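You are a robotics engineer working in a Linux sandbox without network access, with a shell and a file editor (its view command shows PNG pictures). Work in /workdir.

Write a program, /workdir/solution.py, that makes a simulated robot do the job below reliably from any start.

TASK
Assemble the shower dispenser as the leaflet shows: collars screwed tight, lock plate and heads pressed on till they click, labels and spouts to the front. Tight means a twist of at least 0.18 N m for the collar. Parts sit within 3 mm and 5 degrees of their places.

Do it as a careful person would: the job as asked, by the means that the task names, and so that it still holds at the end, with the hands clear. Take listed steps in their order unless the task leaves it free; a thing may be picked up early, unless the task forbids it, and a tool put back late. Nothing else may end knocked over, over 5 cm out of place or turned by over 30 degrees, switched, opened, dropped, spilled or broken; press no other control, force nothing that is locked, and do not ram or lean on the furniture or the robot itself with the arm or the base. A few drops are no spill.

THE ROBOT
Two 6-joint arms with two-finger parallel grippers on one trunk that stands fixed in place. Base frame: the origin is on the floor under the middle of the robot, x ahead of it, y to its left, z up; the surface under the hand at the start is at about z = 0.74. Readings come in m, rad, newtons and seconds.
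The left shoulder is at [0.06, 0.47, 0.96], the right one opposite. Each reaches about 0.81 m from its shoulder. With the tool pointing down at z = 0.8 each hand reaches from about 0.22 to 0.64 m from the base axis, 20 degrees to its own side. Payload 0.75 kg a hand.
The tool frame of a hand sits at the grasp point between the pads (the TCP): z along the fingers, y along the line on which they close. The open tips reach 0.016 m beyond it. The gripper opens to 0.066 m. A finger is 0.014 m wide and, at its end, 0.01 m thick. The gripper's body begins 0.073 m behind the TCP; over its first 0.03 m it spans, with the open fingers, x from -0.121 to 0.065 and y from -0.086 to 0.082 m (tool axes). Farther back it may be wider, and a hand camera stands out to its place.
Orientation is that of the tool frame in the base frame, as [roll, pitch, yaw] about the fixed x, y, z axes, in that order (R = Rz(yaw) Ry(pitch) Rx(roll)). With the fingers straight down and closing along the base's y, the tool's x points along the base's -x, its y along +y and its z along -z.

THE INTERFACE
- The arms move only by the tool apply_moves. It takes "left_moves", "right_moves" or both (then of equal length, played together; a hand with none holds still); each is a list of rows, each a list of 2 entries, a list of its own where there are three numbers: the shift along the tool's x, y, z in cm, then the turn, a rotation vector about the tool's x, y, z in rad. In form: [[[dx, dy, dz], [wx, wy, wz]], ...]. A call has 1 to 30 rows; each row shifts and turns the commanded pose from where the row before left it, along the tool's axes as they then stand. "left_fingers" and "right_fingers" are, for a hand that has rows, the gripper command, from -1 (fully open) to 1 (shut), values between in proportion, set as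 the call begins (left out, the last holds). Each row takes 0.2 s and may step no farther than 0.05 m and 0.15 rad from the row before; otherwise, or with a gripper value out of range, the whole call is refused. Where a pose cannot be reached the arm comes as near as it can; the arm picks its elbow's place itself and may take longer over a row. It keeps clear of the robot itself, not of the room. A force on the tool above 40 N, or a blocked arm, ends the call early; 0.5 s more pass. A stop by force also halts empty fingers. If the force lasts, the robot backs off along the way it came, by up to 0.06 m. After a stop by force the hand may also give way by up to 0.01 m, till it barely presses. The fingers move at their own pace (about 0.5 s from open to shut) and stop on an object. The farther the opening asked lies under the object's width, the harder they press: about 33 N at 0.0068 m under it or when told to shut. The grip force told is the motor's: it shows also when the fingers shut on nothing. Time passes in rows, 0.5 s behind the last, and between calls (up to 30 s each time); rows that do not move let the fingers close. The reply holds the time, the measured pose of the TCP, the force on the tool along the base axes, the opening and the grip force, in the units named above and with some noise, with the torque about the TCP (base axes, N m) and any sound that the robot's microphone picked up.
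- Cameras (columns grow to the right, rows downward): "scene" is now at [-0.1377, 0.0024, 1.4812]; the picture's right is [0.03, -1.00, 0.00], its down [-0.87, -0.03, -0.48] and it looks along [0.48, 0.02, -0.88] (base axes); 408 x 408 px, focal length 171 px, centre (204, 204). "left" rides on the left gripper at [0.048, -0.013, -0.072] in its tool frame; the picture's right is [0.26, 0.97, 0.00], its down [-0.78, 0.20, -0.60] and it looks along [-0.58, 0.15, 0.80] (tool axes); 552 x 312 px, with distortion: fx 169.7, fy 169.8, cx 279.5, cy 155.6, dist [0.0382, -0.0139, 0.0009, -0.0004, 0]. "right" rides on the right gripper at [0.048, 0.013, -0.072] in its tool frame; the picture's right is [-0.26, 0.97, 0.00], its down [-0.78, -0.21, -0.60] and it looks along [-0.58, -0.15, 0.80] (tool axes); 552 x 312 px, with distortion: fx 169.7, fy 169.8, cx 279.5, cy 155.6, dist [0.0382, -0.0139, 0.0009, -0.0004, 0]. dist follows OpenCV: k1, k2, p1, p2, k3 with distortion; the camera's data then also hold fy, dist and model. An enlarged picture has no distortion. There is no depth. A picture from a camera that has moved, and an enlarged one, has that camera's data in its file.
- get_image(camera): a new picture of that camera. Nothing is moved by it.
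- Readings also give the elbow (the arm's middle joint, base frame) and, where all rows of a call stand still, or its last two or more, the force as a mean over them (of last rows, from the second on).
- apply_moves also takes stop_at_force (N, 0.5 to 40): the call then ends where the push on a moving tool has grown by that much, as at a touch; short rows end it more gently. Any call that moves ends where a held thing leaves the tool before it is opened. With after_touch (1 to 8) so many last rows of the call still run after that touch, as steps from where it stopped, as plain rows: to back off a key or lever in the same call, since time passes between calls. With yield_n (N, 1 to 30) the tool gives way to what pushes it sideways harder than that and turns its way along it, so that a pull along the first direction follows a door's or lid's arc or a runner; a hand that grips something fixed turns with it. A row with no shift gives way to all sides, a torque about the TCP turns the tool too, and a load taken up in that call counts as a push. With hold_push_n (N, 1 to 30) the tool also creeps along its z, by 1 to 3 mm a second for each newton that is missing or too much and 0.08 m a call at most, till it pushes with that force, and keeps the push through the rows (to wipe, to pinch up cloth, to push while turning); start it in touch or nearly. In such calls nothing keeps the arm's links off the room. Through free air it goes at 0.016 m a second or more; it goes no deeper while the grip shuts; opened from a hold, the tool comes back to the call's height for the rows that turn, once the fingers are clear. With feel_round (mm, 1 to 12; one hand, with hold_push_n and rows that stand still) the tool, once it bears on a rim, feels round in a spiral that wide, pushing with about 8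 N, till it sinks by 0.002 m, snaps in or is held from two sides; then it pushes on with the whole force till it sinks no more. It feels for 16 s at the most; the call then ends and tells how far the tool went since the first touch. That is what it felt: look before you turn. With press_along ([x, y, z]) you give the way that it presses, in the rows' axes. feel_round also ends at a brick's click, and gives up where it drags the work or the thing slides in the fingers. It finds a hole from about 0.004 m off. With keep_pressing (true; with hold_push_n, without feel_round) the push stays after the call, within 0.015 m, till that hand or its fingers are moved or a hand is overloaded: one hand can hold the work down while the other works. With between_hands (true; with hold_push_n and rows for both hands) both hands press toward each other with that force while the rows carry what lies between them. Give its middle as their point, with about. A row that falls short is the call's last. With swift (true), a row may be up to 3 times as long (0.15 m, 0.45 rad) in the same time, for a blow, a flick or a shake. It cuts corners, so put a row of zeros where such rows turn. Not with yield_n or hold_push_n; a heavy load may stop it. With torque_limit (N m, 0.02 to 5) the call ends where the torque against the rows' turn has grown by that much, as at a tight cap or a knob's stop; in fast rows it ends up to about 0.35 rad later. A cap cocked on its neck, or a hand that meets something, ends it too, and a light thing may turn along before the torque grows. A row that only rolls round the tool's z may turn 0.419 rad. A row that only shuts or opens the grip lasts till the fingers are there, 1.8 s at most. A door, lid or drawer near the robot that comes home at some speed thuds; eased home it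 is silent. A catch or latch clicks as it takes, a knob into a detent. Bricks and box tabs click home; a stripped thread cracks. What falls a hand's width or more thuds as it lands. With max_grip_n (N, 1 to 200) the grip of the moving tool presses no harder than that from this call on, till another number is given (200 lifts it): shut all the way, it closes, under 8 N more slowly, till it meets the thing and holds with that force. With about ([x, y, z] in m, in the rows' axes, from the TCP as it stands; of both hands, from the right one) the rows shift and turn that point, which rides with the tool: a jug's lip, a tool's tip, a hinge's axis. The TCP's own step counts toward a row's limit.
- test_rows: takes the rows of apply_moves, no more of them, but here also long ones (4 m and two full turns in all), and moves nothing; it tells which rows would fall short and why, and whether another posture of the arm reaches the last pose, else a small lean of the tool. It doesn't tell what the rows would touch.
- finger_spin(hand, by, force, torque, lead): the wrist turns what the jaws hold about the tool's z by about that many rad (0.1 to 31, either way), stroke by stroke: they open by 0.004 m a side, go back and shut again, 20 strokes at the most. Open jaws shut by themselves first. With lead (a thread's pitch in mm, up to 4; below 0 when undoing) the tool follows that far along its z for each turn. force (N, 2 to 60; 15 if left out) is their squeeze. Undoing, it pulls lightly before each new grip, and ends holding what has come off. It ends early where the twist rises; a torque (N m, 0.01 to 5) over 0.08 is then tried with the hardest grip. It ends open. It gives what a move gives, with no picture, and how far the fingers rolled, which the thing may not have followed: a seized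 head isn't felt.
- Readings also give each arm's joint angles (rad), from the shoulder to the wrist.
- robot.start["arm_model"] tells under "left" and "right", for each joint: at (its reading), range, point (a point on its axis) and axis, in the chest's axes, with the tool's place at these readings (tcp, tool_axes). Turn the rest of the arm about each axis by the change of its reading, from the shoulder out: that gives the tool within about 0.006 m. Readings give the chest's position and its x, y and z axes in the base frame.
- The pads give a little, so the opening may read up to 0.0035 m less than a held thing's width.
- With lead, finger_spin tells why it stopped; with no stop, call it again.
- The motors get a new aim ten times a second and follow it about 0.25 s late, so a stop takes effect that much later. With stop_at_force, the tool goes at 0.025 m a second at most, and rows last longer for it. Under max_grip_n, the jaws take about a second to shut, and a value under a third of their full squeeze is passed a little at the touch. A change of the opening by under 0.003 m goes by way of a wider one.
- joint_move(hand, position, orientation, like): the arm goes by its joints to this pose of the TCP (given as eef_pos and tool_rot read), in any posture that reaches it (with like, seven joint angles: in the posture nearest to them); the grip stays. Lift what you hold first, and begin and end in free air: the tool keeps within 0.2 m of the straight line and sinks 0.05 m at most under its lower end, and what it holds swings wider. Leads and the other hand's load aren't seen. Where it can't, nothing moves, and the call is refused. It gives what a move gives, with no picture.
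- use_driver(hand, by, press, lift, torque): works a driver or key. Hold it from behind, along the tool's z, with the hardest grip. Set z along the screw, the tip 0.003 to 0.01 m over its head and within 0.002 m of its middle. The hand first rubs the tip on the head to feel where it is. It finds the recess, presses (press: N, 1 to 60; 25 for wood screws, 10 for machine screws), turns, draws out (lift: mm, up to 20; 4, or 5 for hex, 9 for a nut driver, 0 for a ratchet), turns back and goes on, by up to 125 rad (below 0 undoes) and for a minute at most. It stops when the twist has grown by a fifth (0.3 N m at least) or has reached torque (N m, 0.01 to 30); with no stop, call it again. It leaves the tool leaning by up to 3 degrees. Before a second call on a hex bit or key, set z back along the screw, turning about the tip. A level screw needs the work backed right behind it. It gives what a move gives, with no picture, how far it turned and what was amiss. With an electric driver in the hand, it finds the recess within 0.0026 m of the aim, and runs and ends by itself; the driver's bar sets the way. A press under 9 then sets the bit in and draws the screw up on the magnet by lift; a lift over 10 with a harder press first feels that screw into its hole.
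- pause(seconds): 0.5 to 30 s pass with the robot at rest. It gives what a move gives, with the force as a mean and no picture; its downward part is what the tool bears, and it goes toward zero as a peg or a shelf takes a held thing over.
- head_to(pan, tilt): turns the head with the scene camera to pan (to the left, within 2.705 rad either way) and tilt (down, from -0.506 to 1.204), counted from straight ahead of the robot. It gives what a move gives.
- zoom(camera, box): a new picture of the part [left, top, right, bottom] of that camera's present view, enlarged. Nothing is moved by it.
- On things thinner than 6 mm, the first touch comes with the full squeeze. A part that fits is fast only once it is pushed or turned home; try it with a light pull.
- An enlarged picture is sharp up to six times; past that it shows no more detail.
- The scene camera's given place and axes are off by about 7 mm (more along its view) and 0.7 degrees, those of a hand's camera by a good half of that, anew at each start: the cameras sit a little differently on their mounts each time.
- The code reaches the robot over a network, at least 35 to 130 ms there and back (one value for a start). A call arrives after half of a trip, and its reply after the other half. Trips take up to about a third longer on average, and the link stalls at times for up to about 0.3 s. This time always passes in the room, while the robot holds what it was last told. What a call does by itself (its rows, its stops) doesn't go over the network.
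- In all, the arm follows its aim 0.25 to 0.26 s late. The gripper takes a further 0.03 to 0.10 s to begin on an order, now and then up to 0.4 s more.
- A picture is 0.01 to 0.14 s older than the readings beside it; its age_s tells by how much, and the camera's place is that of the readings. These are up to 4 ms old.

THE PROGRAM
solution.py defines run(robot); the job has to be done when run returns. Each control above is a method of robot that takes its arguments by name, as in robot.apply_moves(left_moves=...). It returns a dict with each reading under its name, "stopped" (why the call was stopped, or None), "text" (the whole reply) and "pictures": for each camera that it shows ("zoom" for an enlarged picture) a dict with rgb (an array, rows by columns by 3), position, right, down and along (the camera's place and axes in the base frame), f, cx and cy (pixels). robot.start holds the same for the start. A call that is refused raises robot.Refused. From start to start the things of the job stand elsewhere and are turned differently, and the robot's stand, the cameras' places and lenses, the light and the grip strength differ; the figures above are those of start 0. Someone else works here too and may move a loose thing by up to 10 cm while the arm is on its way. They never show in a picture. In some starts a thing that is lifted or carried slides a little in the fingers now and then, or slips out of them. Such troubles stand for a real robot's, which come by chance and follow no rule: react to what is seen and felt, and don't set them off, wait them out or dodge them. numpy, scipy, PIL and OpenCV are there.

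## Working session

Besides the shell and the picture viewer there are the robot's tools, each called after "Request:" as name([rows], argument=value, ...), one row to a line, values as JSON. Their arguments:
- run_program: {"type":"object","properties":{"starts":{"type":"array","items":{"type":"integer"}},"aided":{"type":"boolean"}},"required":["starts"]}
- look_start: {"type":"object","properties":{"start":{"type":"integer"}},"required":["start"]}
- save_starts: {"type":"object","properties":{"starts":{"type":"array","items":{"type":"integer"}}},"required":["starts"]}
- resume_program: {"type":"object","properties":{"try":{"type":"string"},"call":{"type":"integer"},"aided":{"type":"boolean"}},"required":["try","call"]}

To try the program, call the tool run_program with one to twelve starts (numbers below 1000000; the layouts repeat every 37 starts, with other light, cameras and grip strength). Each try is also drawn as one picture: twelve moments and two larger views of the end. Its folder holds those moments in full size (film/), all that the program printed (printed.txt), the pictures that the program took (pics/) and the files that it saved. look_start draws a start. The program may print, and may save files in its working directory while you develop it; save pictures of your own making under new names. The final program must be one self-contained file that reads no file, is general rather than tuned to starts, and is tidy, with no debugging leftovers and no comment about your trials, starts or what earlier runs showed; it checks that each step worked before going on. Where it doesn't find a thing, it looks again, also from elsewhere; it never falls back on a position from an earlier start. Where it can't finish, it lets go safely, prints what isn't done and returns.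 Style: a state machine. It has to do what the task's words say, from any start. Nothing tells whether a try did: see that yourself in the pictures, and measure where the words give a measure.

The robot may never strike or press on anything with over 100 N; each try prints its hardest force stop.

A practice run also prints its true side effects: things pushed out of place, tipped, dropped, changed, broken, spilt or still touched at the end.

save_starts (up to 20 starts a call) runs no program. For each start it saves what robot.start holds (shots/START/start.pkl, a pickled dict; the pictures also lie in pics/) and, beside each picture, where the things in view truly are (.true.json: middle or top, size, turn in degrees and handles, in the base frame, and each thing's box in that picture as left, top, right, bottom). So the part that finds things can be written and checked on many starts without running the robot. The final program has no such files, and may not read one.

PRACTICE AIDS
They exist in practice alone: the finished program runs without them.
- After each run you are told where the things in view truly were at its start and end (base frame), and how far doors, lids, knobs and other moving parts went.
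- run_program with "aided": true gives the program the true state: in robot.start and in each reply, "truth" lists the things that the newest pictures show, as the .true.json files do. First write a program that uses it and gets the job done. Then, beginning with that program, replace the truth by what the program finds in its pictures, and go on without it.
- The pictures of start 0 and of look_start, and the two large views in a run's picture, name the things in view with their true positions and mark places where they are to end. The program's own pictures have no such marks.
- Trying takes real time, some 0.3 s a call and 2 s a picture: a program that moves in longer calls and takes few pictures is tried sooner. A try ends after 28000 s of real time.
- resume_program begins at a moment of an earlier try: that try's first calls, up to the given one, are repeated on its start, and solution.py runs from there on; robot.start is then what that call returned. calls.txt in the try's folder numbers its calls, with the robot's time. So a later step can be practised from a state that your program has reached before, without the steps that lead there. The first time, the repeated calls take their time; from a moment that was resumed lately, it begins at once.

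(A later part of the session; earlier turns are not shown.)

```bash
cd /workdir; cat src/a_geom.py src/b_view.py src/c_arm.py
```

```text
import numpy as np
import cv2
from scipy.spatial import ConvexHull
from scipy.spatial.transform import Rotation

# ---------------------------------------------------------------- rigid motions (4 x 4 matrices; m, rad)

MM = 0.001
DEG = np.pi / 180
X, Y, Z = np.eye(3)


def vec(*values):
    return np.array(values, float)


def unit(v):
    return v / np.maximum(np.linalg.norm(v, axis=-1, keepdims=True), 1e-12)


def turn(rotvec):
    return Rotation.from_rotvec(rotvec).as_matrix()


def rotvec(R):
    return Rotation.from_matrix(R).as_rotvec()


def frame(R=None, p=(0, 0, 0)):
    T = np.eye(4)
    T[:3, 3] = p
    if R is not None:
        T[:3, :3] = R
    return T


def shift(x=0.0, y=0.0, z=0.0):
    return frame(p=(x, y, z))


def spin(axis, angle):
    return frame(turn(np.asarray(axis) * angle))


def inv(T):
    return frame(T[:3, :3].T, -T[:3, :3].T @ T[:3, 3])


def carry(T, points):
    return np.asarray(points) @ T[:3, :3].T + T[:3, 3]


def nudge(step):
    """The motion of a six-vector: shift, then rotation vector."""
    return frame(turn(step[3:]), step[:3])


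def gap(A, B):
    """The six-vector that leads from pose A to pose B, in A's axes."""
    D = inv(A) @ B
    return np.r_[D[:3, 3], rotvec(D[:3, :3])]


def wrap(angle, period=2 * np.pi):
    return (angle + period / 2) % period - period / 2


def heading(T):
    return np.arctan2(T[1, 0], T[0, 0])


def lean(T):
    return np.arccos(np.clip(T[2, 2], -1, 1))


# ---------------------------------------------------------------- shapes: sampled edges and convex solids


class Shape:
    """A rigid thing, given in mm. Each edge sample has a point, a tangent, the normals of the two faces that
    meet there, a rounding radius, a side (for the flanks of round parts) and the number of its edge."""

    def __init__(self, pitch=2.0):
        self.pitch = pitch
        self.rows = []
        self.solids = []
        self.table = None

    def add(self, P, T, N1, N2, radius=0.0, side=0):
        n = len(P)
        cols = [np.broadcast_to(c, (n, 3)) for c in (P * MM, T, N1, N2)]
        cols += [np.broadcast_to(c, (n,))[:, None] for c in (radius * MM, side, len(self.rows))]
        self.rows.append(np.hstack(cols))
        self.table = None

    def line(self, a, b, n1=Z, n2=Z, radius=0.0, side=0, pitch=None):
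        a, b = np.asarray(a, float), np.asarray(b, float)
        n = max(2, int(np.linalg.norm(b - a) / (pitch or self.pitch) + 0.37))
        s = (np.arange(n) + 0.5) / n
        if np.ndim(radius):
            radius = radius[0] + s * (radius[1] - radius[0])
        self.add(a + s[:, None] * (b - a), unit(b - a), n1, n2, radius, side)

    def ring(self, x, y, z, r, up=1, out=1, radius=0.0):
        n = max(16, int(2 * np.pi * r / self.pitch + 0.37))
        a = 2 * np.pi * (np.arange(n) + 0.5) / n
        radial = np.c_[np.cos(a), np.sin(a), np.zeros(n)]
        P = vec(x, y, z - up * radius) + (r - out * radius) * radial
        self.add(P, np.cross(Z, radial), up * Z, out * radial, radius)

    def solid(self, points):
        points = np.asarray(points, float) * MM
        planes = np.unique(np.round(ConvexHull(points).equations, 7), axis=0)
        self.solids.append((points, planes))

    def box(self, lo, hi, radius=0.0, edges='tbv', pitch=None):
        """Edges: t on top, b at the bottom, v upright."""
        ends = np.array([lo, hi], float)
        core = ends + [[radius], [-radius]]
        for k in range(3):
            i, j = (k + 1) % 3, (k + 2) % 3
            for si in (0, 1):
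                for sj in (0, 1):
                    a, b = core.copy()
                    a[i] = b[i] = core[si, i]
                    a[j] = b[j] = core[sj, j]
                    kind = 'v' if k == 2 else 't' if a[2] == core[1, 2] else 'b'
                    if kind in edges:
                        self.line(a, b, np.eye(3)[i] * (2 * si - 1), np.eye(3)[j] * (2 * sj - 1), radius, pitch=pitch)
        ends += [[0.35 * radius], [-0.35 * radius]]
        self.solid([[ends[i, 0], ends[j, 1], ends[k, 2]] for i in (0, 1) for j in (0, 1) for k in (0, 1)])

    def drum(self, x, y, r, z0, z1, radius=0.0, edges='tbv', top=None):
        """An upright cylinder, or a cone where the top radius is given."""
        top = r if top is None else top
        if 't' in edges:
            self.ring(x, y, z1, top, 1, radius=radius)
        if 'b' in edges:
            self.ring(x, y, z0, r, -1, radius=radius)
        if 'v' in edges:
            for side in (1, -1):
                self.line((x, y, z0 + radius), (x, y, z1 - radius), radius=(r, top), side=side)
        a = np.arange(12) * np.pi / 6
        cut = 0.35 * radius
        self.solid([[x + (q - cut) * np.cos(t), y + (q - cut) * np.sin(t), z]
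                    for q, z in ((r, z0 + cut), (top, z1 - cut)) for t in a])

    def outline(self, eye, keep=None):
        """Points and tangents of the edges that face an eye, and which samples those are."""
        if self.table is None:
            self.table = np.vstack(self.rows)
        t = self.table if keep is None else self.table[keep]
        P, T, N1, N2, radius, side = t[:, :3], t[:, 3:6], t[:, 6:9], t[:, 9:12], t[:, 12], t[:, 13]
        sight = eye - P
        across = sight - T * np.sum(sight * T, 1, keepdims=True)
        far = np.linalg.norm(across, axis=1) + 1e-9
        normal = np.cross(T, across / far[:, None])
        sign = np.where(side != 0, side, np.sign(np.sum(normal * (N1 + N2), 1)))
        s = np.clip(radius / far, 0, 1)
        P = P + radius[:, None] * ((sign * np.sqrt(1 - s * s))[:, None] * normal + (s / far)[:, None] * across)
        a, b = np.sum(N1 * sight, 1) - radius, np.sum(N2 * sight, 1) - radius
        seen = np.where(side != 0, s < 0.9, np.where(radius > 0, a * b < 0, (a > 0) | (b > 0)))
        if keep is not None:
            return P, T, keep
        return P[seen], T[seen], np.flatnonzero(seen)

    def hides(self, eye, P, grow=-0.3 * MM):
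        """Which points lie behind this shape's solids, seen from the eye."""
        hidden = np.zeros(len(P), bool)
        ray = P - eye
        for _, planes in self.solids:
            height = planes[:, :3] @ eye + planes[:, 3] - grow
            rate = ray @ planes[:, :3].T
            rate[np.abs(rate) < 1e-12] = 1e-12
            at = -height / rate
            enter = np.where(rate < 0, at, 0).max(1, initial=0)
            leave = np.where(rate > 0, at, 1).min(1, initial=1)
            hidden |= enter < leave
        return hidden

    def depth(self, P):
        """How far each point lies outside the solids (below zero: inside)."""
        return np.min([(P @ planes[:, :3].T + planes[:, 3]).max(1) for _, planes in self.solids], axis=0)

    def corners(self):
        return np.vstack([points for points, _ in self.solids])
# ---------------------------------------------------------------- pictures and the fitting of shapes to them


class View:
    """One picture with its lens. Points are given in the camera's axes (right, down, along)."""

    def __init__(self, picture):
        self.rgb = np.ascontiguousarray(picture['rgb'], np.uint8)
        self.h, self.w = self.rgb.shape[:2]
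        self.f = vec(picture['f'], picture.get('fy', picture['f']))
        self.c = vec(picture['cx'], picture['cy']) - 0.5
        self.dist = np.asarray(picture.get('dist', np.zeros(5)), float)
        axes = np.array([picture['right'], picture['down'], picture['along']], float).T
        self.told = frame(Rotation.from_matrix(axes).as_matrix(), picture['position'])
        self.tone = cv2.GaussianBlur(np.log(self.rgb.astype(np.float32) + 25), (0, 0), 0.7)

    def pixels(self, P):
        q = P[..., :2] / np.maximum(P[..., 2:], 1e-3)
        if self.dist.any():
            k1, k2, p1, p2, k3 = self.dist
            x, y = q[..., 0], q[..., 1]
            r2 = np.minimum(x * x + y * y, 4.0)
            k = 1 + r2 * (k1 + r2 * (k2 + r2 * k3))
            q = np.stack([x * k + 2 * p1 * x * y + p2 * (r2 + 2 * x * x),
                          y * k + p1 * (r2 + 2 * y * y) + 2 * p2 * x * y], -1)
        return q * self.f + self.c

    def rays(self, uv):
        K = np.array([[self.f[0], 0, self.c[0]], [0, self.f[1], self.c[1]], [0, 0, 1]])
        q = cv2.undistortPoints(np.asarray(uv, float).reshape(-1, 1, 2), K, self.dist).reshape(-1, 2)
        return unit(np.c_[q, np.ones(len(q))])

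    def shows(self, P, border=3):
        uv = self.pixels(P)
        inside = (uv > border).all(-1) & (uv < vec(self.w, self.h) - 1 - border).all(-1)
        return inside & (P[..., 2] > 0.01) & (np.linalg.norm(P[..., :2], axis=-1) < 1.9 * P[..., 2])

    @staticmethod
    def sample(image, uv):
        flat = np.asarray(uv, np.float32).reshape(-1, 2)
        padded = np.resize(flat, (-(-len(flat) // 512) * 512, 2)).reshape(-1, 512, 2)
        out = cv2.remap(image, padded, None, cv2.INTER_LINEAR, borderMode=cv2.BORDER_REPLICATE)
        return out.reshape(-1, *image.shape[2:])[:len(flat)].reshape(*np.shape(uv)[:-1], *image.shape[2:])

    def normals(self, P, T):
        along = unit(self.pixels(P + 0.2 * MM * T) - self.pixels(P))
        return np.stack([-along[..., 1], along[..., 0]], -1)

    def find_edges(self, uv, normal, reach):
        """Looks along each normal for the likeliest edge: how far off it is (px) and how clear (0 to 1)."""
        n = int(np.ceil(reach)) + 2
        steps = np.arange(-n, n + 1.0)
        along = np.stack([normal[:, 1], -normal[:, 0]], 1)
        at = (uv[:, None, None] + steps[None, :, None, None] * normal[:, None, None]
              + vec(-1.5, 0, 1.5)[None, None, :, None] * along[:, None, None])
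        profile = self.sample(self.tone, at).mean(2)
        slope = np.linalg.norm(profile[:, 2:] - profile[:, :-2], axis=2) / 2
        left, mid, right = slope[:, :-2], slope[:, 1:-1], slope[:, 2:]
        place = steps[2:-2] + np.clip((left - right) / (2 * np.minimum(left - 2 * mid + right, -1e-9)), -0.5, 0.5)
        clear = mid ** 2 / (mid ** 2 + 0.04 ** 2)
        merit = np.where((mid >= left) & (mid > right), clear * mid ** 0.3 * np.exp(-(place / reach) ** 2), 0)
        k = np.arange(len(uv)), merit.argmax(1)
        return place[k], np.where(merit[k] > 0, clear[k], 0)


def visible_edges(view, pose, shape, blockers=(), most=500):
    """The samples of a shape at this pose (in the camera's axes) that neither it nor a blocker hides."""
    eye = inv(pose)[:3, 3]
    P, T, index = shape.outline(eye)
    Q = carry(pose, P)
    ok = np.flatnonzero(view.shows(Q) & (np.abs(np.sum(unit(P - eye) * T, 1)) < 0.985))
    if len(ok) > 2 * most:
        ok = ok[np.linspace(0, len(ok) - 1, 2 * most).astype(int)]
    ok = ok[~shape.hides(eye, P[ok])]
    for other, at, grow in blockers:
        back = inv(at)
        ok = ok[~other.hides(back[:3, 3], carry(back, Q[ok]), grow)]
    return index[ok]
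# ---------------------------------------------------------------- the arm's kinematics

JOINTS = [0, 1, 3, 4, 5, 6]
DOWN = np.diag([-1.0, 1.0, -1.0])


class Chain:
    """The six joints of one arm, as the robot describes them."""

    def __init__(self, model, chest):
        self.zero = np.array(model['at'])[JOINTS]
        self.range = np.array(model['range'])[JOINTS]
        self.axes = unit(np.array(model['axis'])[JOINTS] @ chest[:3, :3].T)
        self.points = carry(chest, np.array(model['point'])[JOINTS])
        self.tool = chest @ frame(Rotation.from_matrix(np.array(model['tool_axes']).T).as_matrix(), model['tcp'])
        self.cross = np.array([np.cross(np.eye(3), a) for a in self.axes])
        self.shoulder = self.points[1]

    def forward(self, q):
        """The tool's pose, and a point on each joint's axis and its direction."""
        R, p = np.eye(3), np.zeros(3)
        points, axes = np.empty((6, 3)), np.empty((6, 3))
        for j, angle in enumerate(q - self.zero):
            points[j], axes[j] = R @ self.points[j] + p, R @ self.axes[j]
            K = self.cross[j]
            R = R @ (np.eye(3) + np.sin(angle) * K + (1 - np.cos(angle)) * K @ K)
            p = points[j] - R @ self.points[j]
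        return frame(R, p) @ self.tool, points, axes

    def jacobian(self, q):
        T, points, axes = self.forward(q)
        return T, np.vstack([np.cross(axes, T[:3, 3] - points).T, axes.T])

    def solve(self, goal, q):
        q = np.array(q, float)
        for _ in range(30):
            T, J = self.jacobian(q)
            miss = np.r_[goal[:3, 3] - T[:3, 3], rotvec(goal[:3, :3] @ T[:3, :3].T)]
            if np.abs(miss).max() < 1e-6:
                return q
            step = J.T @ np.linalg.solve(J @ J.T + 1e-7 * np.eye(6), miss)
            q += step / max(1, np.abs(step).max() / 0.4)
        return None
```

```bash
cd /workdir; cat dims.py; cat explib.py; cat t8.py; cat D.json; cat mont.py
```

```text
# parametrised models for measuring
exec(open('/workdir/src/a_geom.py').read()); exec(open('/workdir/src/b_view.py').read())
D=dict(base_h=5.,wx=28.,wy=91.,wh=26.,ix=25.7,iy=25.7,pitch=62.,post_y=108.,post_r=6.,post_h=103.,pin_r=2.8,pin_h=108.,pin_t=1.5,
 mat=4.,bx0=-85.,bx1=225.,by=390.,rx=25.,ry=100.,rt=8.,rh=94.,rcx=170.,rcy=240.,leg=8.,
 sy=65.,sw=4.,sx=30.,sh=14.,hole_r=17.,small_r=3.2,px=23.,py=119.,
 fl_r=11.5,fl_h=2.,up_r=5.5,up_h=20.,st_r=3.5,top=32.,body_r=6.5,body_l=30.,cone_l=40.,tube_r=2.,
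 col_r=15.,col_h=16.,col_i=6.2,
 cap_r=12.5,cap_0=10.,cap_1=21.,cap_f=1.5,hub_r=8.,sp_w=4.,sp_0=13.,sp_1=20.,sp_l=40.5,sp_f=1.5,peg_r=8.,peg_h=12.,peg_x=160.,
 b_w=25.,b_h=94.,b_f=3.,n_r=12.,n_i=8.,n_h=106.)
def board(d):
    s=Shape(3.0); g=lambda k:d[k]
    s.box((-35,-120,0),(35,120,g('base_h')),edges='t')
    s.box((-g('wx'),-g('wy'),g('base_h')),(g('wx'),g('wy'),g('wh')),edges='tv')
    for k in(-1,0,1):
        y=k*g('pitch')
        for sg in(-1,1):
            s.line((sg*g('ix'),y-g('iy'),g('wh')),(sg*g('ix'),y+g('iy'),g('wh')))
            s.line((-g('ix'),y+sg*g('iy'),g('wh')),(g('ix'),y+sg*g('iy'),g('wh')))
    for sg in(-1,1):
        s.drum(0,sg*g('post_y'),g('post_r'),g('base_h'),g('post_h'),edges='tv')
        s.drum(0,sg*g('post_y'),g('pin_r'),g('post_h'),g('pin_h'),edges='v')
        s.drum(0,sg*g('post_y'),g('pin_r'),g('pin_h'),112,top=g('pin_t'),edges='tv')
        s.box((165-g('sx'),-30+sg*g('sy')-g('sw'),0),(165+g('sx'),-30+sg*g('sy')+g('sw'),g('sh')),edges='tv')
        a,b=sorted([g('rcy')+sg*g('ry'),g('rcy')+sg*(g('ry')-g('leg'))])
        s.box((g('rcx')-g('rx'),a,0),(g('rcx')+g('rx'),b,g('rh')-g('rt')),edges='v')
    s.box((g('rcx')-g('rx'),g('rcy')-g('ry'),g('rh')-g('rt')),(g('rcx')+g('rx'),g('rcy')+g('ry'),g('rh')),edges='tb')
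    m=g('mat'); c=[(g('bx0')+m,-g('by')+m,0),(g('bx1')-m,-g('by')+m,0),(g('bx1')-m,g('by')-m,0),(g('bx0')+m,g('by')-m,0)]
    for i in range(4): s.line(c[i],c[(i+1)%4],pitch=6)
    for y in(-215,-275,-335): s.drum(g('peg_x'),y,g('peg_r'),0,g('peg_h'),edges='tv')
    return s
def plate(d):
    s=Shape(2.5); g=lambda k:d[k]
    s.box((-g('px'),-g('py'),0),(g('px'),g('py'),5))
    for k in(-1,0,1): s.ring(0,k*g('pitch'),5,g('hole_r'),out=-1)
    for k in(-1,1): s.ring(0,k*g('post_y'),5,g('small_r'),out=-1)
    return s
def pump(d):
    s=Shape(1.5); g=lambda k:d[k]
    s.drum(0,0,g('fl_r'),0,g('fl_h'),edges='tb'); s.drum(0,0,g('up_r'),g('fl_h'),g('up_h'),edges='tv'); s.drum(0,0,g('st_r'),g('up_h'),g('top'),edges='tv',radius=0.7)
    s.drum(0,0,g('body_r'),-g('body_l'),0,edges='v'); s.drum(0,0,g('tube_r'),-g('cone_l'),-g('body_l'),top=g('body_r'),edges='v'); s.drum(0,0,g('tube_r'),-88,-g('cone_l'),edges='v')
    return s
def collar(d):
    s=Shape(1.5); g=lambda k:d[k]
    s.drum(0,0,g('col_r'),0,g('col_h')); s.ring(0,0,g('col_h'),g('col_i'),out=-1); return s
def head(d):
    s=Shape(1.5); g=lambda k:d[k]
    s.drum(0,0,g('cap_r'),g('cap_0'),g('cap_1'),radius=g('cap_f')); s.drum(0,0,g('hub_r'),0,g('cap_0'),edges='bv')
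    s.box((-g('sp_l'),-g('sp_w'),g('sp_0')),(-10,g('sp_w'),g('sp_1')),radius=g('sp_f')); return s
def bottle(d):
    s=Shape(2.5); g=lambda k:d[k]
    s.box((-g('b_w'),-g('b_w'),0),(g('b_w'),g('b_w'),g('b_h')),radius=g('b_f'))
    s.drum(0,0,g('n_r'),g('b_h'),g('n_h'),edges='tv'); s.ring(0,0,g('n_h'),g('n_i'),out=-1); return s
MAKERS=dict(board=board,plate=plate,pump=pump,collar=collar,head=head,bottle=bottle)
def things(B,truth):
    O=shift(B[0],B[1],0.75)
    out=[('board',O),('plate',O@shift(.165,-.03,.014))]+[('pump',O@shift(.17,y,.094)) for y in(.18,.24,.30)]
    for t in truth:
        c=np.array(t['centre'])
        if t['name']=='collar' and t['yaw']==-90: out.append(('collar',shift(c[0],c[1],.75)))
        if t['name']=='pump head' and t['yaw']==-90 and c[2]>.77: out.append(('head',shift(B[0]+.16,c[1],.762)))
        if 'bottle' in t['name'] and t['tilt']==0: out.append(('bottle',shift(c[0],c[1],c[2]-.053)@spin(Z,t['yaw']*DEG)))
    return out
def draw(view,items,scale=2,blockers=()):
    im=cv2.resize(view.rgb,None,fx=scale,fy=scale,interpolation=cv2.INTER_CUBIC)
    for k,(shape,pose) in enumerate(items):
        idx=visible_edges(view,pose,shape,[(s,p,-0.3*MM) for j,(s,p) in enumerate(items) if j!=k]+list(blockers),most=3000)
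        if not len(idx): continue
        P,T,_=shape.outline(inv(pose)[:3,3],idx)
        for u,v in (view.pixels(carry(pose,P))+0.5)*scale-0.5: cv2.circle(im,(int(round(u*16)),int(round(v*16))),14,(255,0,0),-1,cv2.LINE_AA,4)
    return im
def grid(ims,cols,name):
    from PIL import Image
    h=max(i.shape[0] for i in ims);w=max(i.shape[1] for i in ims)
    M=np.zeros((h*(-(-len(ims)//cols)),w*cols,3),np.uint8)
    for k,i in enumerate(ims): M[k//cols*h:k//cols*h+i.shape[0],k%cols*w:k%cols*w+i.shape[1]]=i
    Image.fromarray(M).save(name)
import pickle,time
def tool(r,h): return frame(Rotation.from_euler('xyz',r[h+'_tool_rot']).as_matrix(),r[h+'_eef_pos'])
def rows(A,B,step=0.04,ang=0.12):
    rv=rotvec(A[:3,:3].T@B[:3,:3]); d=B[:3,3]-A[:3,3]
    n=int(max(1,np.ceil(np.linalg.norm(d)/step),np.ceil(np.linalg.norm(rv)/ang)))
    return [[list(map(float,(A[:3,:3]@turn(rv*i/n)).T@d/n*100)),list(map(float,rv/n))] for i in range(n)]
def ori(p,yaw=0,tilt=0): return frame(turn(Z*yaw*DEG)@DOWN@turn(Y*tilt*DEG),p)
STILL=[[0,0,0],[0,0,0]]
from dims import *
import pickle,sys
exec(open('explib.py').read())
d=pickle.load(open('runs/008_start0/log.pkl','rb'))
L=d['log']
F=dict(a0=5.1,a1=17.2,t0=1.5,t1=17.5,za=-3.2,h1=7.8,y0=0.2,y1=4.5)
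ZB=-34.
def finger(F,s):
    sh=Shape(1.0); g=F
    a0,a1,t0,t1,y0,y1=g['a0'],g['a1'],g['t0'],g['t1'],g['y0'],g['y1']
    side=unit(vec(16-ZB,0,a1-a0)); back=unit(vec(0,s*(16-ZB),t1-t0)); inner=-s*Y
    for k in(-1,1):
        n=side*[k,1,1]
        sh.line((k*a0,s*y0,16),(k*a1,s*y1,ZB),inner,n)
        sh.line((k*a0,s*(y0+t0),16),(k*a1,s*(y1+t1),ZB),back,n)
        ya=y0+(y1-y0)*(16-g['za'])/(16-ZB)
        sh.line((0,s*ya,g['za']),(k*g['h1'],s*y1,ZB),inner,inner)
    sh.line((-a0,s*y0,16),(a0,s*y0,16),inner,Z,pitch=0.5)
    sh.solid([(k*a,s*y,z) for k in(-1,1) for a,y,z in((a0,y0,16),(a0,y0+t0,16),(a1,y1,ZB),(a1,y1+t1,ZB))])
    return sh
obs=[(l[1],l[2][l[1]+'_width'],View(p),inv(tool(l[2],l[1]))) for l in L[:10] for p in l[3] if l[2][l[1]+'_width']>0.01]
H={h:[T@v.told for hh,w,v,T in obs if hh==h][0] for h in('left','right')}; H0=dict(H)
H['right']=shift(-.0045,-.0045,.0043)@H['right']
# left: coarse search
from bundle import tensor
best=[]
h,w,v,_=[o for o in obs if o[0]=='left'][3]; tn=tensor(v,3)
import itertools
for dx in itertools.product(np.arange(-8,9,1.),repeat=3):
    C=shift(*np.array(dx)*MM)@H['left']; sc=0
    if not best:
        PT=[finger(F,s).outline(carry(shift(y=-s*w/2),C[:3,3]))[:2] for s in(-1,1)]
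        P=np.vstack([p+s*Y*w/2 for (p,t),s in zip(PT,(-1,1))]);T=np.vstack([t for p,t in PT]); k=v.shows(carry(inv(H['left']),P))&(P[:,2]>-.01);P=P[k];T=T[k]
        n=v.normals(carry(inv(C),P),T@C[:3,:3]); n2=np.c_[n[:,0]**2-n[:,1]**2,2*n[:,0]*n[:,1]]
    best.append(((View.sample(tn,v.pixels(carry(inv(C),P)))*n2).sum(1).mean(),dx))
print(max(best)); H['left']=shift(*np.array(max(best)[1])*MM)@H['left']
keys=list(F)
for it,reach in enumerate([8,8,6,6,5,5,5,4,4,4,4,4,3,3,3,3,3,3,3,3,2,2,2,2,2,2]):
    N=len(keys)+12; A=np.zeros((N,N));b=np.zeros(N);rs=[]
    for h,w,v,_ in obs:
        for s in(-1,1):
            sh=finger(F,s); pose=inv(H[h])@shift(y=s*w/2); eye=inv(pose)[:3,3]
            ix=visible_edges(v,pose,sh,[(finger(F,-s),inv(H[h])@shift(y=-s*w/2),1e-3)])
            if len(ix)<3: continue
            P,t,_=sh.outline(eye,ix); Q=carry(pose,P); uv=v.pixels(Q); nr=v.normals(Q,t@pose[:3,:3].T)
            rc=reach*(v.f[0]/170)**.5
            off,cl=v.find_edges(uv,nr,rc); wt=cl/(1+(off/(rc/3))**2)**2*(P[:,2]>-0.025)
            dQ=np.stack([((v.pixels(Q+1e-6*e)-uv)*nr).sum(1)/1e-6 for e in np.eye(3)],1)
            J=np.zeros((len(ix),N)); o=len(keys)+6*(h=='right'); J[:,o:o+6]=-np.c_[dQ,np.cross(Q,dQ)]
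            for ki,k in enumerate(keys):
                F2=dict(F);F2[k]+=1e-4
                J[:,ki]=((carry(pose,finger(F2,s).outline(eye,ix)[0])-Q)*dQ).sum(1)/1e-4
            A+=J.T@(J*wt[:,None]); b+=J.T@(wt*off); rs.append(np.abs(off[(cl>.5)&(wt>0)]))
    for k,h in enumerate(('left','right')):
        o=len(keys)+6*k; pw=np.r_[[1e3]*3,[1/(0.3*DEG)**2*3]*3]; A[o:o+6,o:o+6]+=np.diag(pw); b[o:o+6]+=pw*gap(H[h],H0[h])
    A[:len(keys),:len(keys)]+=np.eye(len(keys))*1
    x=np.linalg.solve(A,b)
    for k,dx in zip(keys,x): F[k]+=dx
    for k,h in enumerate(('left','right')): H[h]=H[h]@nudge(x[len(keys)+6*k:][:6])
    print(it,np.median(np.concatenate(rs)).round(3),{k:round(float(v),2) for k,v in F.items()})
for h in H: print(h,gap(H0[h],H[h])*[1e3,1e3,1e3,57.3,57.3,57.3])
ims=[]
for i in(0,1,4,5,9,13):
    h,w,v,_=obs[i]; v.rgb=(255*(v.rgb/255.)**.55).astype(np.uint8)
    ims.append(draw(v,[(finger(F,s),inv(H[h])@shift(y=s*w/2)) for s in(-1,1)],1.4))
grid(ims,2,'v/a.png')
pickle.dump(H,open('H0.pkl','wb'))
# camera offsets over many starts
res=[]
for st in range(0,40,2):
    r=pickle.load(open(f'shots/{st}/start.pkl','rb'))
    for h in('left','right'):
        v=View(r['pictures'][h]); w=r[h+'_width']; C0=inv(tool(r,h))@v.told; tn=tensor(v,1.5)
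        PT=[finger(F,s).outline(carry(shift(y=-s*w/2),C0[:3,3]))[:2] for s in(-1,1)]
        P=np.vstack([p+s*Y*w/2 for (p,t),s in zip(PT,(-1,1))]);T=np.vstack([t for p,t in PT]); k=v.shows(carry(inv(C0),P))&(P[:,2]>-.025);P=P[k][::2];T=T[k][::2]
        n=v.normals(carry(inv(C0),P),T@C0[:3,:3]); n2=np.c_[n[:,0]**2-n[:,1]**2,2*n[:,0]*n[:,1]]
        G=np.array(list(itertools.product(np.arange(-10,11,1.),repeat=3)))*MM
        sc=(View.sample(tn,v.pixels(carry(inv(C0),P[None]-G[:,None])))*n2).sum(2).mean(1)
        res.append(G[sc.argmax()]*1e3); print(st,h,res[-1],sc.max().round(2),end='; ')
print(); print(np.mean(res,0),np.std(res,0),np.mean(res[::2],0),np.mean(res[1::2],0))
{"base_h": 7.006687639404701, "wx": 28.858283431919567, "wy": 94.03120163869868, "wh": 31.549105570417865, "ix": 25.77967533547917, "iy": 25.52994406315406, "pitch": 64.07235760915674, "post_y": 108.06553867851686, "post_r": 5.885078563864638, "post_h": 100.91820452795139, "pin_r": 2.8517101168096333, "pin_h": 108.00040225223617, "pin_t": 1.3136484113040376, "mat": 5.990576923820308, "bx0": -85.0, "bx1": 225.0, "by": 390.0, "rx": 24.92432485803907, "ry": 94.54804769510878, "rt": 7.251932803113784, "rh": 94.0, "rcx": 169.98929991677986, "rcy": 240.11316418997745, "leg": 7.1835876560601974, "sy": 70.07886914236923, "sw": 4.928885872339334, "sx": 34.8484951993771, "sh": 13.576562744080059, "hole_r": 17.030284236647223, "small_r": 3.129558141087162, "px": 23.0, "py": 119.0, "fl_r": 11.573972404240294, "fl_h": 2.2509829169302433, "up_r": 5.972432424703031, "up_h": 19.31888162875981, "st_r": 3.7098477635557763, "top": 32.0, "body_r": 4.989339509540304, "body_l": 29.999557507917633, "cone_l": 39.99229566629004, "tube_r": 2.565562042914287, "col_r": 16.034602393270784, "col_h": 16.0, "col_i": 5.693145958851894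, "cap_r": 12.135510472995612, "cap_0": 9.632032909824742, "cap_1": 21.0, "cap_f": 1.3780887995282012, "hub_r": 7.588286938786404, "sp_w": 3.9155603521708264, "sp_0": 13.177433454368348, "sp_1": 19.975362972166057, "sp_l": 39.48456891045122, "sp_f": 0.7013983105588675, "peg_r": 8.65444769888227, "peg_h": 12.401048045778785, "peg_x": 160.0, "b_w": 25.0, "b_h": 92.47611913564748, "b_f": 4.921047649572105, "n_r": 11.854120844257674, "n_i": 8.076575254221604, "n_h": 106.0}import sys
from PIL import Image, ImageDraw
def mont(files,out,cols,scale=1.0):
    ims=[Image.open(f).convert('RGB') for f in files]
    w=max(i.width for i in ims);h=max(i.height for i in ims)
    w=int(w*scale);h=int(h*scale)
    rows=(len(ims)+cols-1)//cols
    M=Image.new('RGB',(w*cols,h*rows))
    for k,(i,f) in enumerate(zip(ims,files)):
        i=i.resize((int(i.width*scale),int(i.height*scale)),Image.LANCZOS)
        ImageDraw.Draw(i).text((2,2),f.split('/')[-1],fill=(255,255,0))
        M.paste(i,((k%cols)*w,(k//cols)*h))
    M.save(out)
if __name__=='__main__':
    mont(sys.argv[4:],sys.argv[1],int(sys.argv[2]),float(sys.argv[3]))
```

View /workdir/start0/pics/000_scene.png

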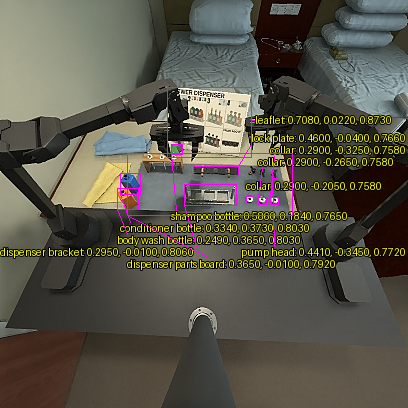

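```bash
cd /workdir; ls runs/006_start0 runs/006_start0/pics | head -80; cat shots/1/pics/*scene*.true.json | python3 -c "
import json,sys
d=json.load(sys.stdin)
for t in (d if isinstance(d,list) else d['things']): print(t)
"; cat exp.py; cat lay.py; cat bundle.py
```

```text
runs/006_start0:
calls.txt
film
film.png
log.pkl
pics
printed.txt
solution.py

runs/006_start0/pics:
000_left.json
000_left.png
000_right.json
000_right.png
000_scene.json
000_scene.png
005_scene.json
005_scene.png
006_zoom.json
006_zoom.png
007_zoom.json
007_zoom.png
008_zoom.json
008_zoom.png
009_zoom.json
009_zoom.png
010_zoom.json
010_zoom.png
012_right.json
012_right.png
013_zoom.json
013_zoom.png
016_right.json
016_right.png
017_zoom.json
017_zoom.png
018_zoom.json
018_zoom.png
019_zoom.json
019_zoom.png
021_right.json
021_right.png
022_zoom.json
022_zoom.png
023_zoom.json
023_zoom.png
026_right.json
026_right.png
027_zoom.json
027_zoom.png
028_zoom.json
028_zoom.png
030_right.json
030_right.png
031_zoom.json
031_zoom.png
034_right.json
034_right.png
035_zoom.json
035_zoom.png
037_right.json
037_right.png
038_zoom.json
038_zoom.png
039_zoom.json
039_zoom.png
042_right.json
042_right.png
043_zoom.json
043_zoom.png
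045_right.json
045_right.png
046_zoom.json
046_zoom.png
052_left.json
052_left.png
053_zoom.json
053_zoom.png
055_left.json
055_left.png
{'name': 'shampoo bottle', 'centre': [0.329, 0.112, 0.803], 'size': [0.05, 0.05, 0.106], 'yaw': 126.0, 'tilt': 0, 'foot_top_z': [0.75, 0.856], 'box': [170, 228, 188, 253]}
{'name': 'pump', 'centre': [0.515, 0.24, 0.816], 'size': [0.023, 0.023, 0.12], 'yaw': -90.0, 'tilt': 0, 'foot_top_z': [0.756, 0.876], 'box': [153, 196, 159, 213]}
{'name': 'conditioner bottle', 'centre': [0.44, 0.076, 0.803], 'size': [0.05, 0.05, 0.106], 'yaw': 80.0, 'tilt': 0, 'foot_top_z': [0.75, 0.856], 'box': [182, 209, 196, 230]}
{'name': 'pump', 'centre': [0.515, 0.18, 0.816], 'size': [0.023, 0.023, 0.12], 'yaw': -90.0, 'tilt': 0, 'foot_top_z': [0.756, 0.876]}
{'name': 'body wash bottle', 'centre': [0.267, 0.232, 0.803], 'size': [0.05, 0.05, 0.106], 'yaw': 12.0, 'tilt': 0, 'foot_top_z': [0.75, 0.856], 'box': [139, 242, 157, 265]}
{'name': 'pump', 'centre': [0.515, 0.12, 0.816], 'size': [0.023, 0.023, 0.12], 'yaw': -90.0, 'tilt': 0, 'foot_top_z': [0.756, 0.876]}
{'name': 'collar', 'centre': [0.34, -0.255, 0.758], 'size': [0.032, 0.03, 0.016], 'yaw': -90.0, 'tilt': 0, 'foot_top_z': [0.75, 0.766], 'box': [259, 240, 267, 248]}
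{'name': 'pump head', 'centre': [0.491, -0.275, 0.772], 'size': [0.025, 0.053, 0.021], 'yaw': -90.0, 'tilt': 0, 'foot_top_z': [0.762, 0.783], 'box': [259, 210, 264, 219]}
{'name': 'collar', 'centre': [0.327, -0.317, 0.758], 'size': [0.032, 0.03, 0.016], 'yaw': 38.0, 'tilt': 0, 'foot_top_z': [0.75, 0.766], 'box': [274, 242, 282, 250]}
{'name': 'pump head', 'centre': [0.491, -0.335, 0.772], 'size': [0.025, 0.053, 0.021], 'yaw': -90.0, 'tilt': 0, 'foot_top_z': [0.762, 0.783], 'box': [271, 210, 277, 219]}
{'name': 'collar', 'centre': [0.34, -0.375, 0.758], 'size': [0.032, 0.03, 0.016], 'yaw': -90.0, 'tilt': 0, 'foot_top_z': [0.75, 0.766], 'box': [286, 240, 295, 248]}
{'name': 'pump head', 'centre': [0.491, -0.395, 0.772], 'size': [0.025, 0.053, 0.021], 'yaw': -90.0, 'tilt': 0, 'foot_top_z': [0.762, 0.783], 'box': [283, 210, 289, 219]}
{'name': 'lock plate', 'centre': [0.51, -0.09, 0.766], 'size': [0.238, 0.046, 0.005], 'yaw': -90.0, 'tilt': 0, 'foot_top_z': [0.764, 0.769], 'box': [200, 209, 248, 217]}
{'name': 'dispenser bracket', 'centre': [0.345, -0.06, 0.806], 'size': [0.24, 0.07, 0.112], 'yaw': -90.0, 'tilt': 0, 'foot_top_z': [0.75, 0.862], 'box': [192, 228, 248, 250]}
{'name': 'dispenser parts board', 'centre': [0.415, -0.06, 0.792], 'size': [0.78, 0.31, 0.104], 'yaw': -90.0, 'tilt': 0, 'foot_top_z': [0.74, 0.844], 'box': [128, 197, 313, 263]}
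def run(robot):
    r=robot.start; LOG=[]
    cmd={h:tool(r,h) for h in('left','right')}; st={}
    def go(h,T,extra=0,f=None):
        k={} if f is None else {h+'_fingers':f}
        st['r']=r=robot.apply_moves(**{h+'_moves':rows(cmd[h],T)+[STILL]*extra},**k); cmd[h]=T; print(h,np.round(gap(T,tool(r,h)),3),r[h+'_width'],r['stopped']); return r
    def pics(h,tag,boxes):
        ps=[robot.get_image(camera=h)['pictures'][h]]+[robot.zoom(camera=h,box=b)['pictures']['zoom'] for b in boxes]
        LOG.append((tag,h,st['r'],ps))
    go('left',ori([.35,.55,.92],0,-20)); go('right',ori([.3,-.5,1.05]))
    for h,T in(('right',ori([.53,-.22,.87],0,0)),('left',ori([.50,.45,.90],-40,0))):
        go(h,shift(z=.1)@T); go(h,T)
        for f in(-1,-.5,0,.5,1):
            go(h,T,4,f); pics(h,'own',[[160,80,400,216]])
        go(h,shift(z=.15)@T,4,-1)
    # side views of the left hand by the right camera and the scene camera
    go('right',ori([.3,-.3,1.05]))
    R=turn(X*75*DEG)@turn(Z*90*DEG)@DOWN
    go('right',frame(R,[.33,-.09,1.02]))
    for yaw in(0,-45,-90):
        go('left',ori([.33,.07,1.05],yaw),3,0); pics('right','cross',[[170,20,400,150]])
        ps=[robot.zoom(camera='scene',box=[155,110,223,178])['pictures']['zoom']]; LOG.append(('scene','scene',st['r'],ps))
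    pickle.dump(dict(log=LOG,start=robot.start),open('log.pkl','wb'))
import json,pickle,sys
for s in range(40):
    try: d=pickle.load(open(f'shots/{s}/start.pkl','rb'))
    except: continue
    things={}
    for c in ['scene','left','right']:
        for t in json.load(open(f'shots/{s}/pics/000_{c}.true.json'))['things']:
            things[(t['name'],tuple(t['centre']))]=t
    b=[t for t in things.values() if t['name']=='dispenser bracket'][0]
    print('==',s,'bracket',b['centre'],b.get('yaw'),'L',d['left_eef_pos'],'R',d['right_eef_pos'], 'n',len(things))
    out=[]
    for (n,c),t in sorted(things.items()):
        if n in('dispenser bracket',): continue
        r=[round(c[i]-b['centre'][i],3) for i in range(2)]
        if n=='pump' and t.get('yaw')==-90 and t.get('tilt')==0 and r[0]==0.17: continue
        if n=='collar' and t.get('yaw')==-90 and t.get('tilt')==0 and r[0]==-0.005: continue
        if n=='pump head' and t.get('yaw')==-90 and t.get('tilt')==0 and r[0]==0.146: continue
        if n=='lock plate' and r==[0.165,-0.03]: continue
        if n=='dispenser parts board' and r==[0.07,0]: continue
        print('    ',n,c,'rel',r,t.get('yaw'),t.get('tilt'), t if 'yaw' not in t else '') if n!='leaflet' else print('     leaflet',r,t.get('yaw'))
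from dims import *
import pickle,sys,json,os
def tensor(view,blur):
    gx=cv2.Sobel(view.tone,cv2.CV_32F,1,0,scale=1/8);gy=cv2.Sobel(view.tone,cv2.CV_32F,0,1,scale=1/8)
    a,b,c=(gx*gx).sum(2),(gx*gy).sum(2),(gy*gy).sum(2)
    k=1/(a+c+0.05**2)
    return cv2.GaussianBlur(np.dstack([(a-c)*k,2*b*k]),(0,0),blur)
logs=[pickle.load(open(f'runs/006_start{s}/log.pkl','rb')) for s in(0,20)]
masks={}
for h in('left','right'):
    ims=np.array([l['pic']['rgb'].max(2) for d in logs for l in d['log'] if l['cam']==h and l['kind']=='full'])
    m=(np.percentile(ims,92,axis=0)<85).astype(np.uint8); m=cv2.morphologyEx(m,cv2.MORPH_OPEN,np.ones((5,5))); m[:95]=0
    masks[h]=cv2.dilate(m,np.ones((7,7))).astype(np.float32)
groups=[]
for di,d in enumerate(logs):
    th=things(d['B'],d['start']['truth']); G={}
    for i,l in enumerate(d['log']):
        g=G.setdefault(l['group'],dict(views=[],th=th,cam=l['cam'],read=l['read'],id=(di,i),B=d['B'])); g['views'].append(View(l['pic']))
    groups+=G.values()
def vis(g,v,S,most=400):
    items=[(S[n],inv(g['C'])@T) for n,T in g['th']]; out=[]
    for k,(s,p) in enumerate(items):
        idx=visible_edges(v,p,s,[(a,b,0.5*MM) for j,(a,b) in enumerate(items) if j!=k and (j==0 or np.linalg.norm(b[:3,3]-p[:3,3])<.2 or k==0 and g['th'][j][0] in('bottle','plate'))],most)
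        if len(idx) and g['cam']!='scene':
            P,_,_=s.outline(inv(p)[:3,3],idx)
            idx=idx[View.sample(masks[g['cam']],g['views'][0].pixels(carry(p,P)))<0.1]
        out.append(idx)
    return out
if __name__=='__main__':
    if os.path.exists('D.json'): D.update(json.load(open('D.json')))
    S={k:m(D) for k,m in MAKERS.items()}
    if os.path.exists('C.pkl'):
        for g,C in zip(groups,pickle.load(open('C.pkl','rb'))): g['C']=C
    else:
      for g in groups:
        v=g['views'][0] if g['cam']!='scene' else g['views'][1]; g['C']=v.told.copy()
        piv=shift(*g['read'][g['cam']+'_eef_pos']) if g['cam']!='scene' else shift(*v.told[:3,3])
        rng=np.random.default_rng(0)
        for blur,ang,tr in((4,3,4),(2.5,1.2,3),(1.5,.6,2),(1.0,.3,1)):
            if g['cam']=='scene': ang/=4
            idx=vis(g,v,S,100); Ps=[];Ts=[]
            for (n,T),ix in zip(g['th'],idx):
                if len(ix):
                    P,t,_=S[n].outline(carry(inv(T),g['C'][:3,3]),ix); Ps.append(carry(T,P)); Ts.append(t@T[:3,:3].T)
            P=np.vstack(Ps);T=np.vstack(Ts); Ci=inv(g['C']); n=v.normals(carry(Ci,P),T@Ci[:3,:3].T); n2=np.c_[n[:,0]**2-n[:,1]**2,2*n[:,0]*n[:,1]]
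            tn=tensor(v,blur)
            Cs=[g['C']]+[piv@nudge(np.r_[rng.normal(size=3)*tr*MM,rng.normal(size=3)*ang*DEG])@inv(piv)@g['C'] for _ in range(1500)]
            sc=(View.sample(tn,v.pixels(np.array([carry(inv(C),P) for C in Cs])))*n2).sum(2).mean(1)
            g['C']=Cs[sc.argmax()]
        print(g['id'],round(sc.max(),2),end='; ')
    keys=[k for k in D if k not in('px','py','top','col_h','n_h','b_w','cap_1','rh','peg_x','bx0','bx1','by')]
    for it,reach in enumerate(eval(sys.argv[1])):
        free=keys if it>=int(sys.argv[2]) else []
        S={k:m(D) for k,m in MAKERS.items()}
        Sp={}
        for k in free:
            d2=dict(D);d2[k]+=1e-3
            Sp[k]={}
            for n,m in MAKERS.items():
                s=m(d2); s.table=np.vstack(s.rows); t0=np.vstack(S[n].rows)
                if s.table.shape==t0.shape and np.abs(s.table-t0).max()>0: Sp[k][n]=s
        N=len(free)+6*len(groups); H=np.zeros((N,N));b=np.zeros(N); rs=[]
        for gi,g in enumerate(groups):
            rg=[]
            for v in g['views']:
                if g['cam']=='scene' and v.f[0]<200: continue
                for (n,T),ix in zip(g['th'],vis(g,v,S)):
                    if len(ix)<2: continue
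                    pose=inv(g['C'])@T; eye=inv(pose)[:3,3]
                    P,t,_=S[n].outline(eye,ix); Q=carry(pose,P); uv=v.pixels(Q); nr=v.normals(Q,t@pose[:3,:3].T)
                    rc=reach*(v.f[0]/170)**.5 if g['cam']!='scene' else reach
                    off,cl=v.find_edges(uv,nr,rc); w=cl/(1+(off/(rc/4))**2)**2*(0.1 if n=='bottle' else 1)
                    dQ=np.stack([((v.pixels(Q+1e-6*e)-uv)*nr).sum(1)/1e-6 for e in np.eye(3)],1)
                    J=np.zeros((len(ix),len(free)+6)); J[:,-6:]=-np.c_[dQ,np.cross(Q,dQ)]
                    for ki,k in enumerate(free):
                        if n in Sp[k]: J[:,ki]=((carry(pose,Sp[k][n].outline(eye,ix)[0])-Q)*dQ).sum(1)/1e-3
                    ii=np.r_[np.arange(len(free)),len(free)+6*gi+np.arange(6)]
                    H[np.ix_(ii,ii)]+=J.T@(J*w[:,None]); b[ii]+=J.T@(w*off); rg.append(np.abs(off[cl>.5]))
            rs.append(np.median(np.concatenate(rg)))
        H+=np.diag(np.r_[np.full(len(free),2.),np.tile([1e5]*3+[1e3]*3,len(groups))])
        x=np.linalg.solve(H,b)*(1.3 if it>2 else 1)
        for k,dx in zip(free,x): D[k]+=dx
        for gi,g in enumerate(groups): g['C']=g['C']@nudge(x[len(free)+6*gi:][:6])
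        print(it,reach,np.round(np.mean(rs),3))
    print(np.round(rs,2)); print({k:round(float(v),2) for k,v in D.items()})
    json.dump(D,open('D.json','w')); pickle.dump([g['C'] for g in groups],open('C.pkl','wb'))
    for g in groups:
        told=g['views'][0].told; E=g['C']@inv(told)
        tcp=np.array(g['read'][g['cam']+'_eef_pos']) if g['cam']!='scene' else told[:3,3]
        print(g['id'],g['cam'],np.round(tcp,3),'dp',np.round((carry(E,tcp)-tcp)*1000,1),'rot',np.round(rotvec(E[:3,:3])/DEG,2))
```

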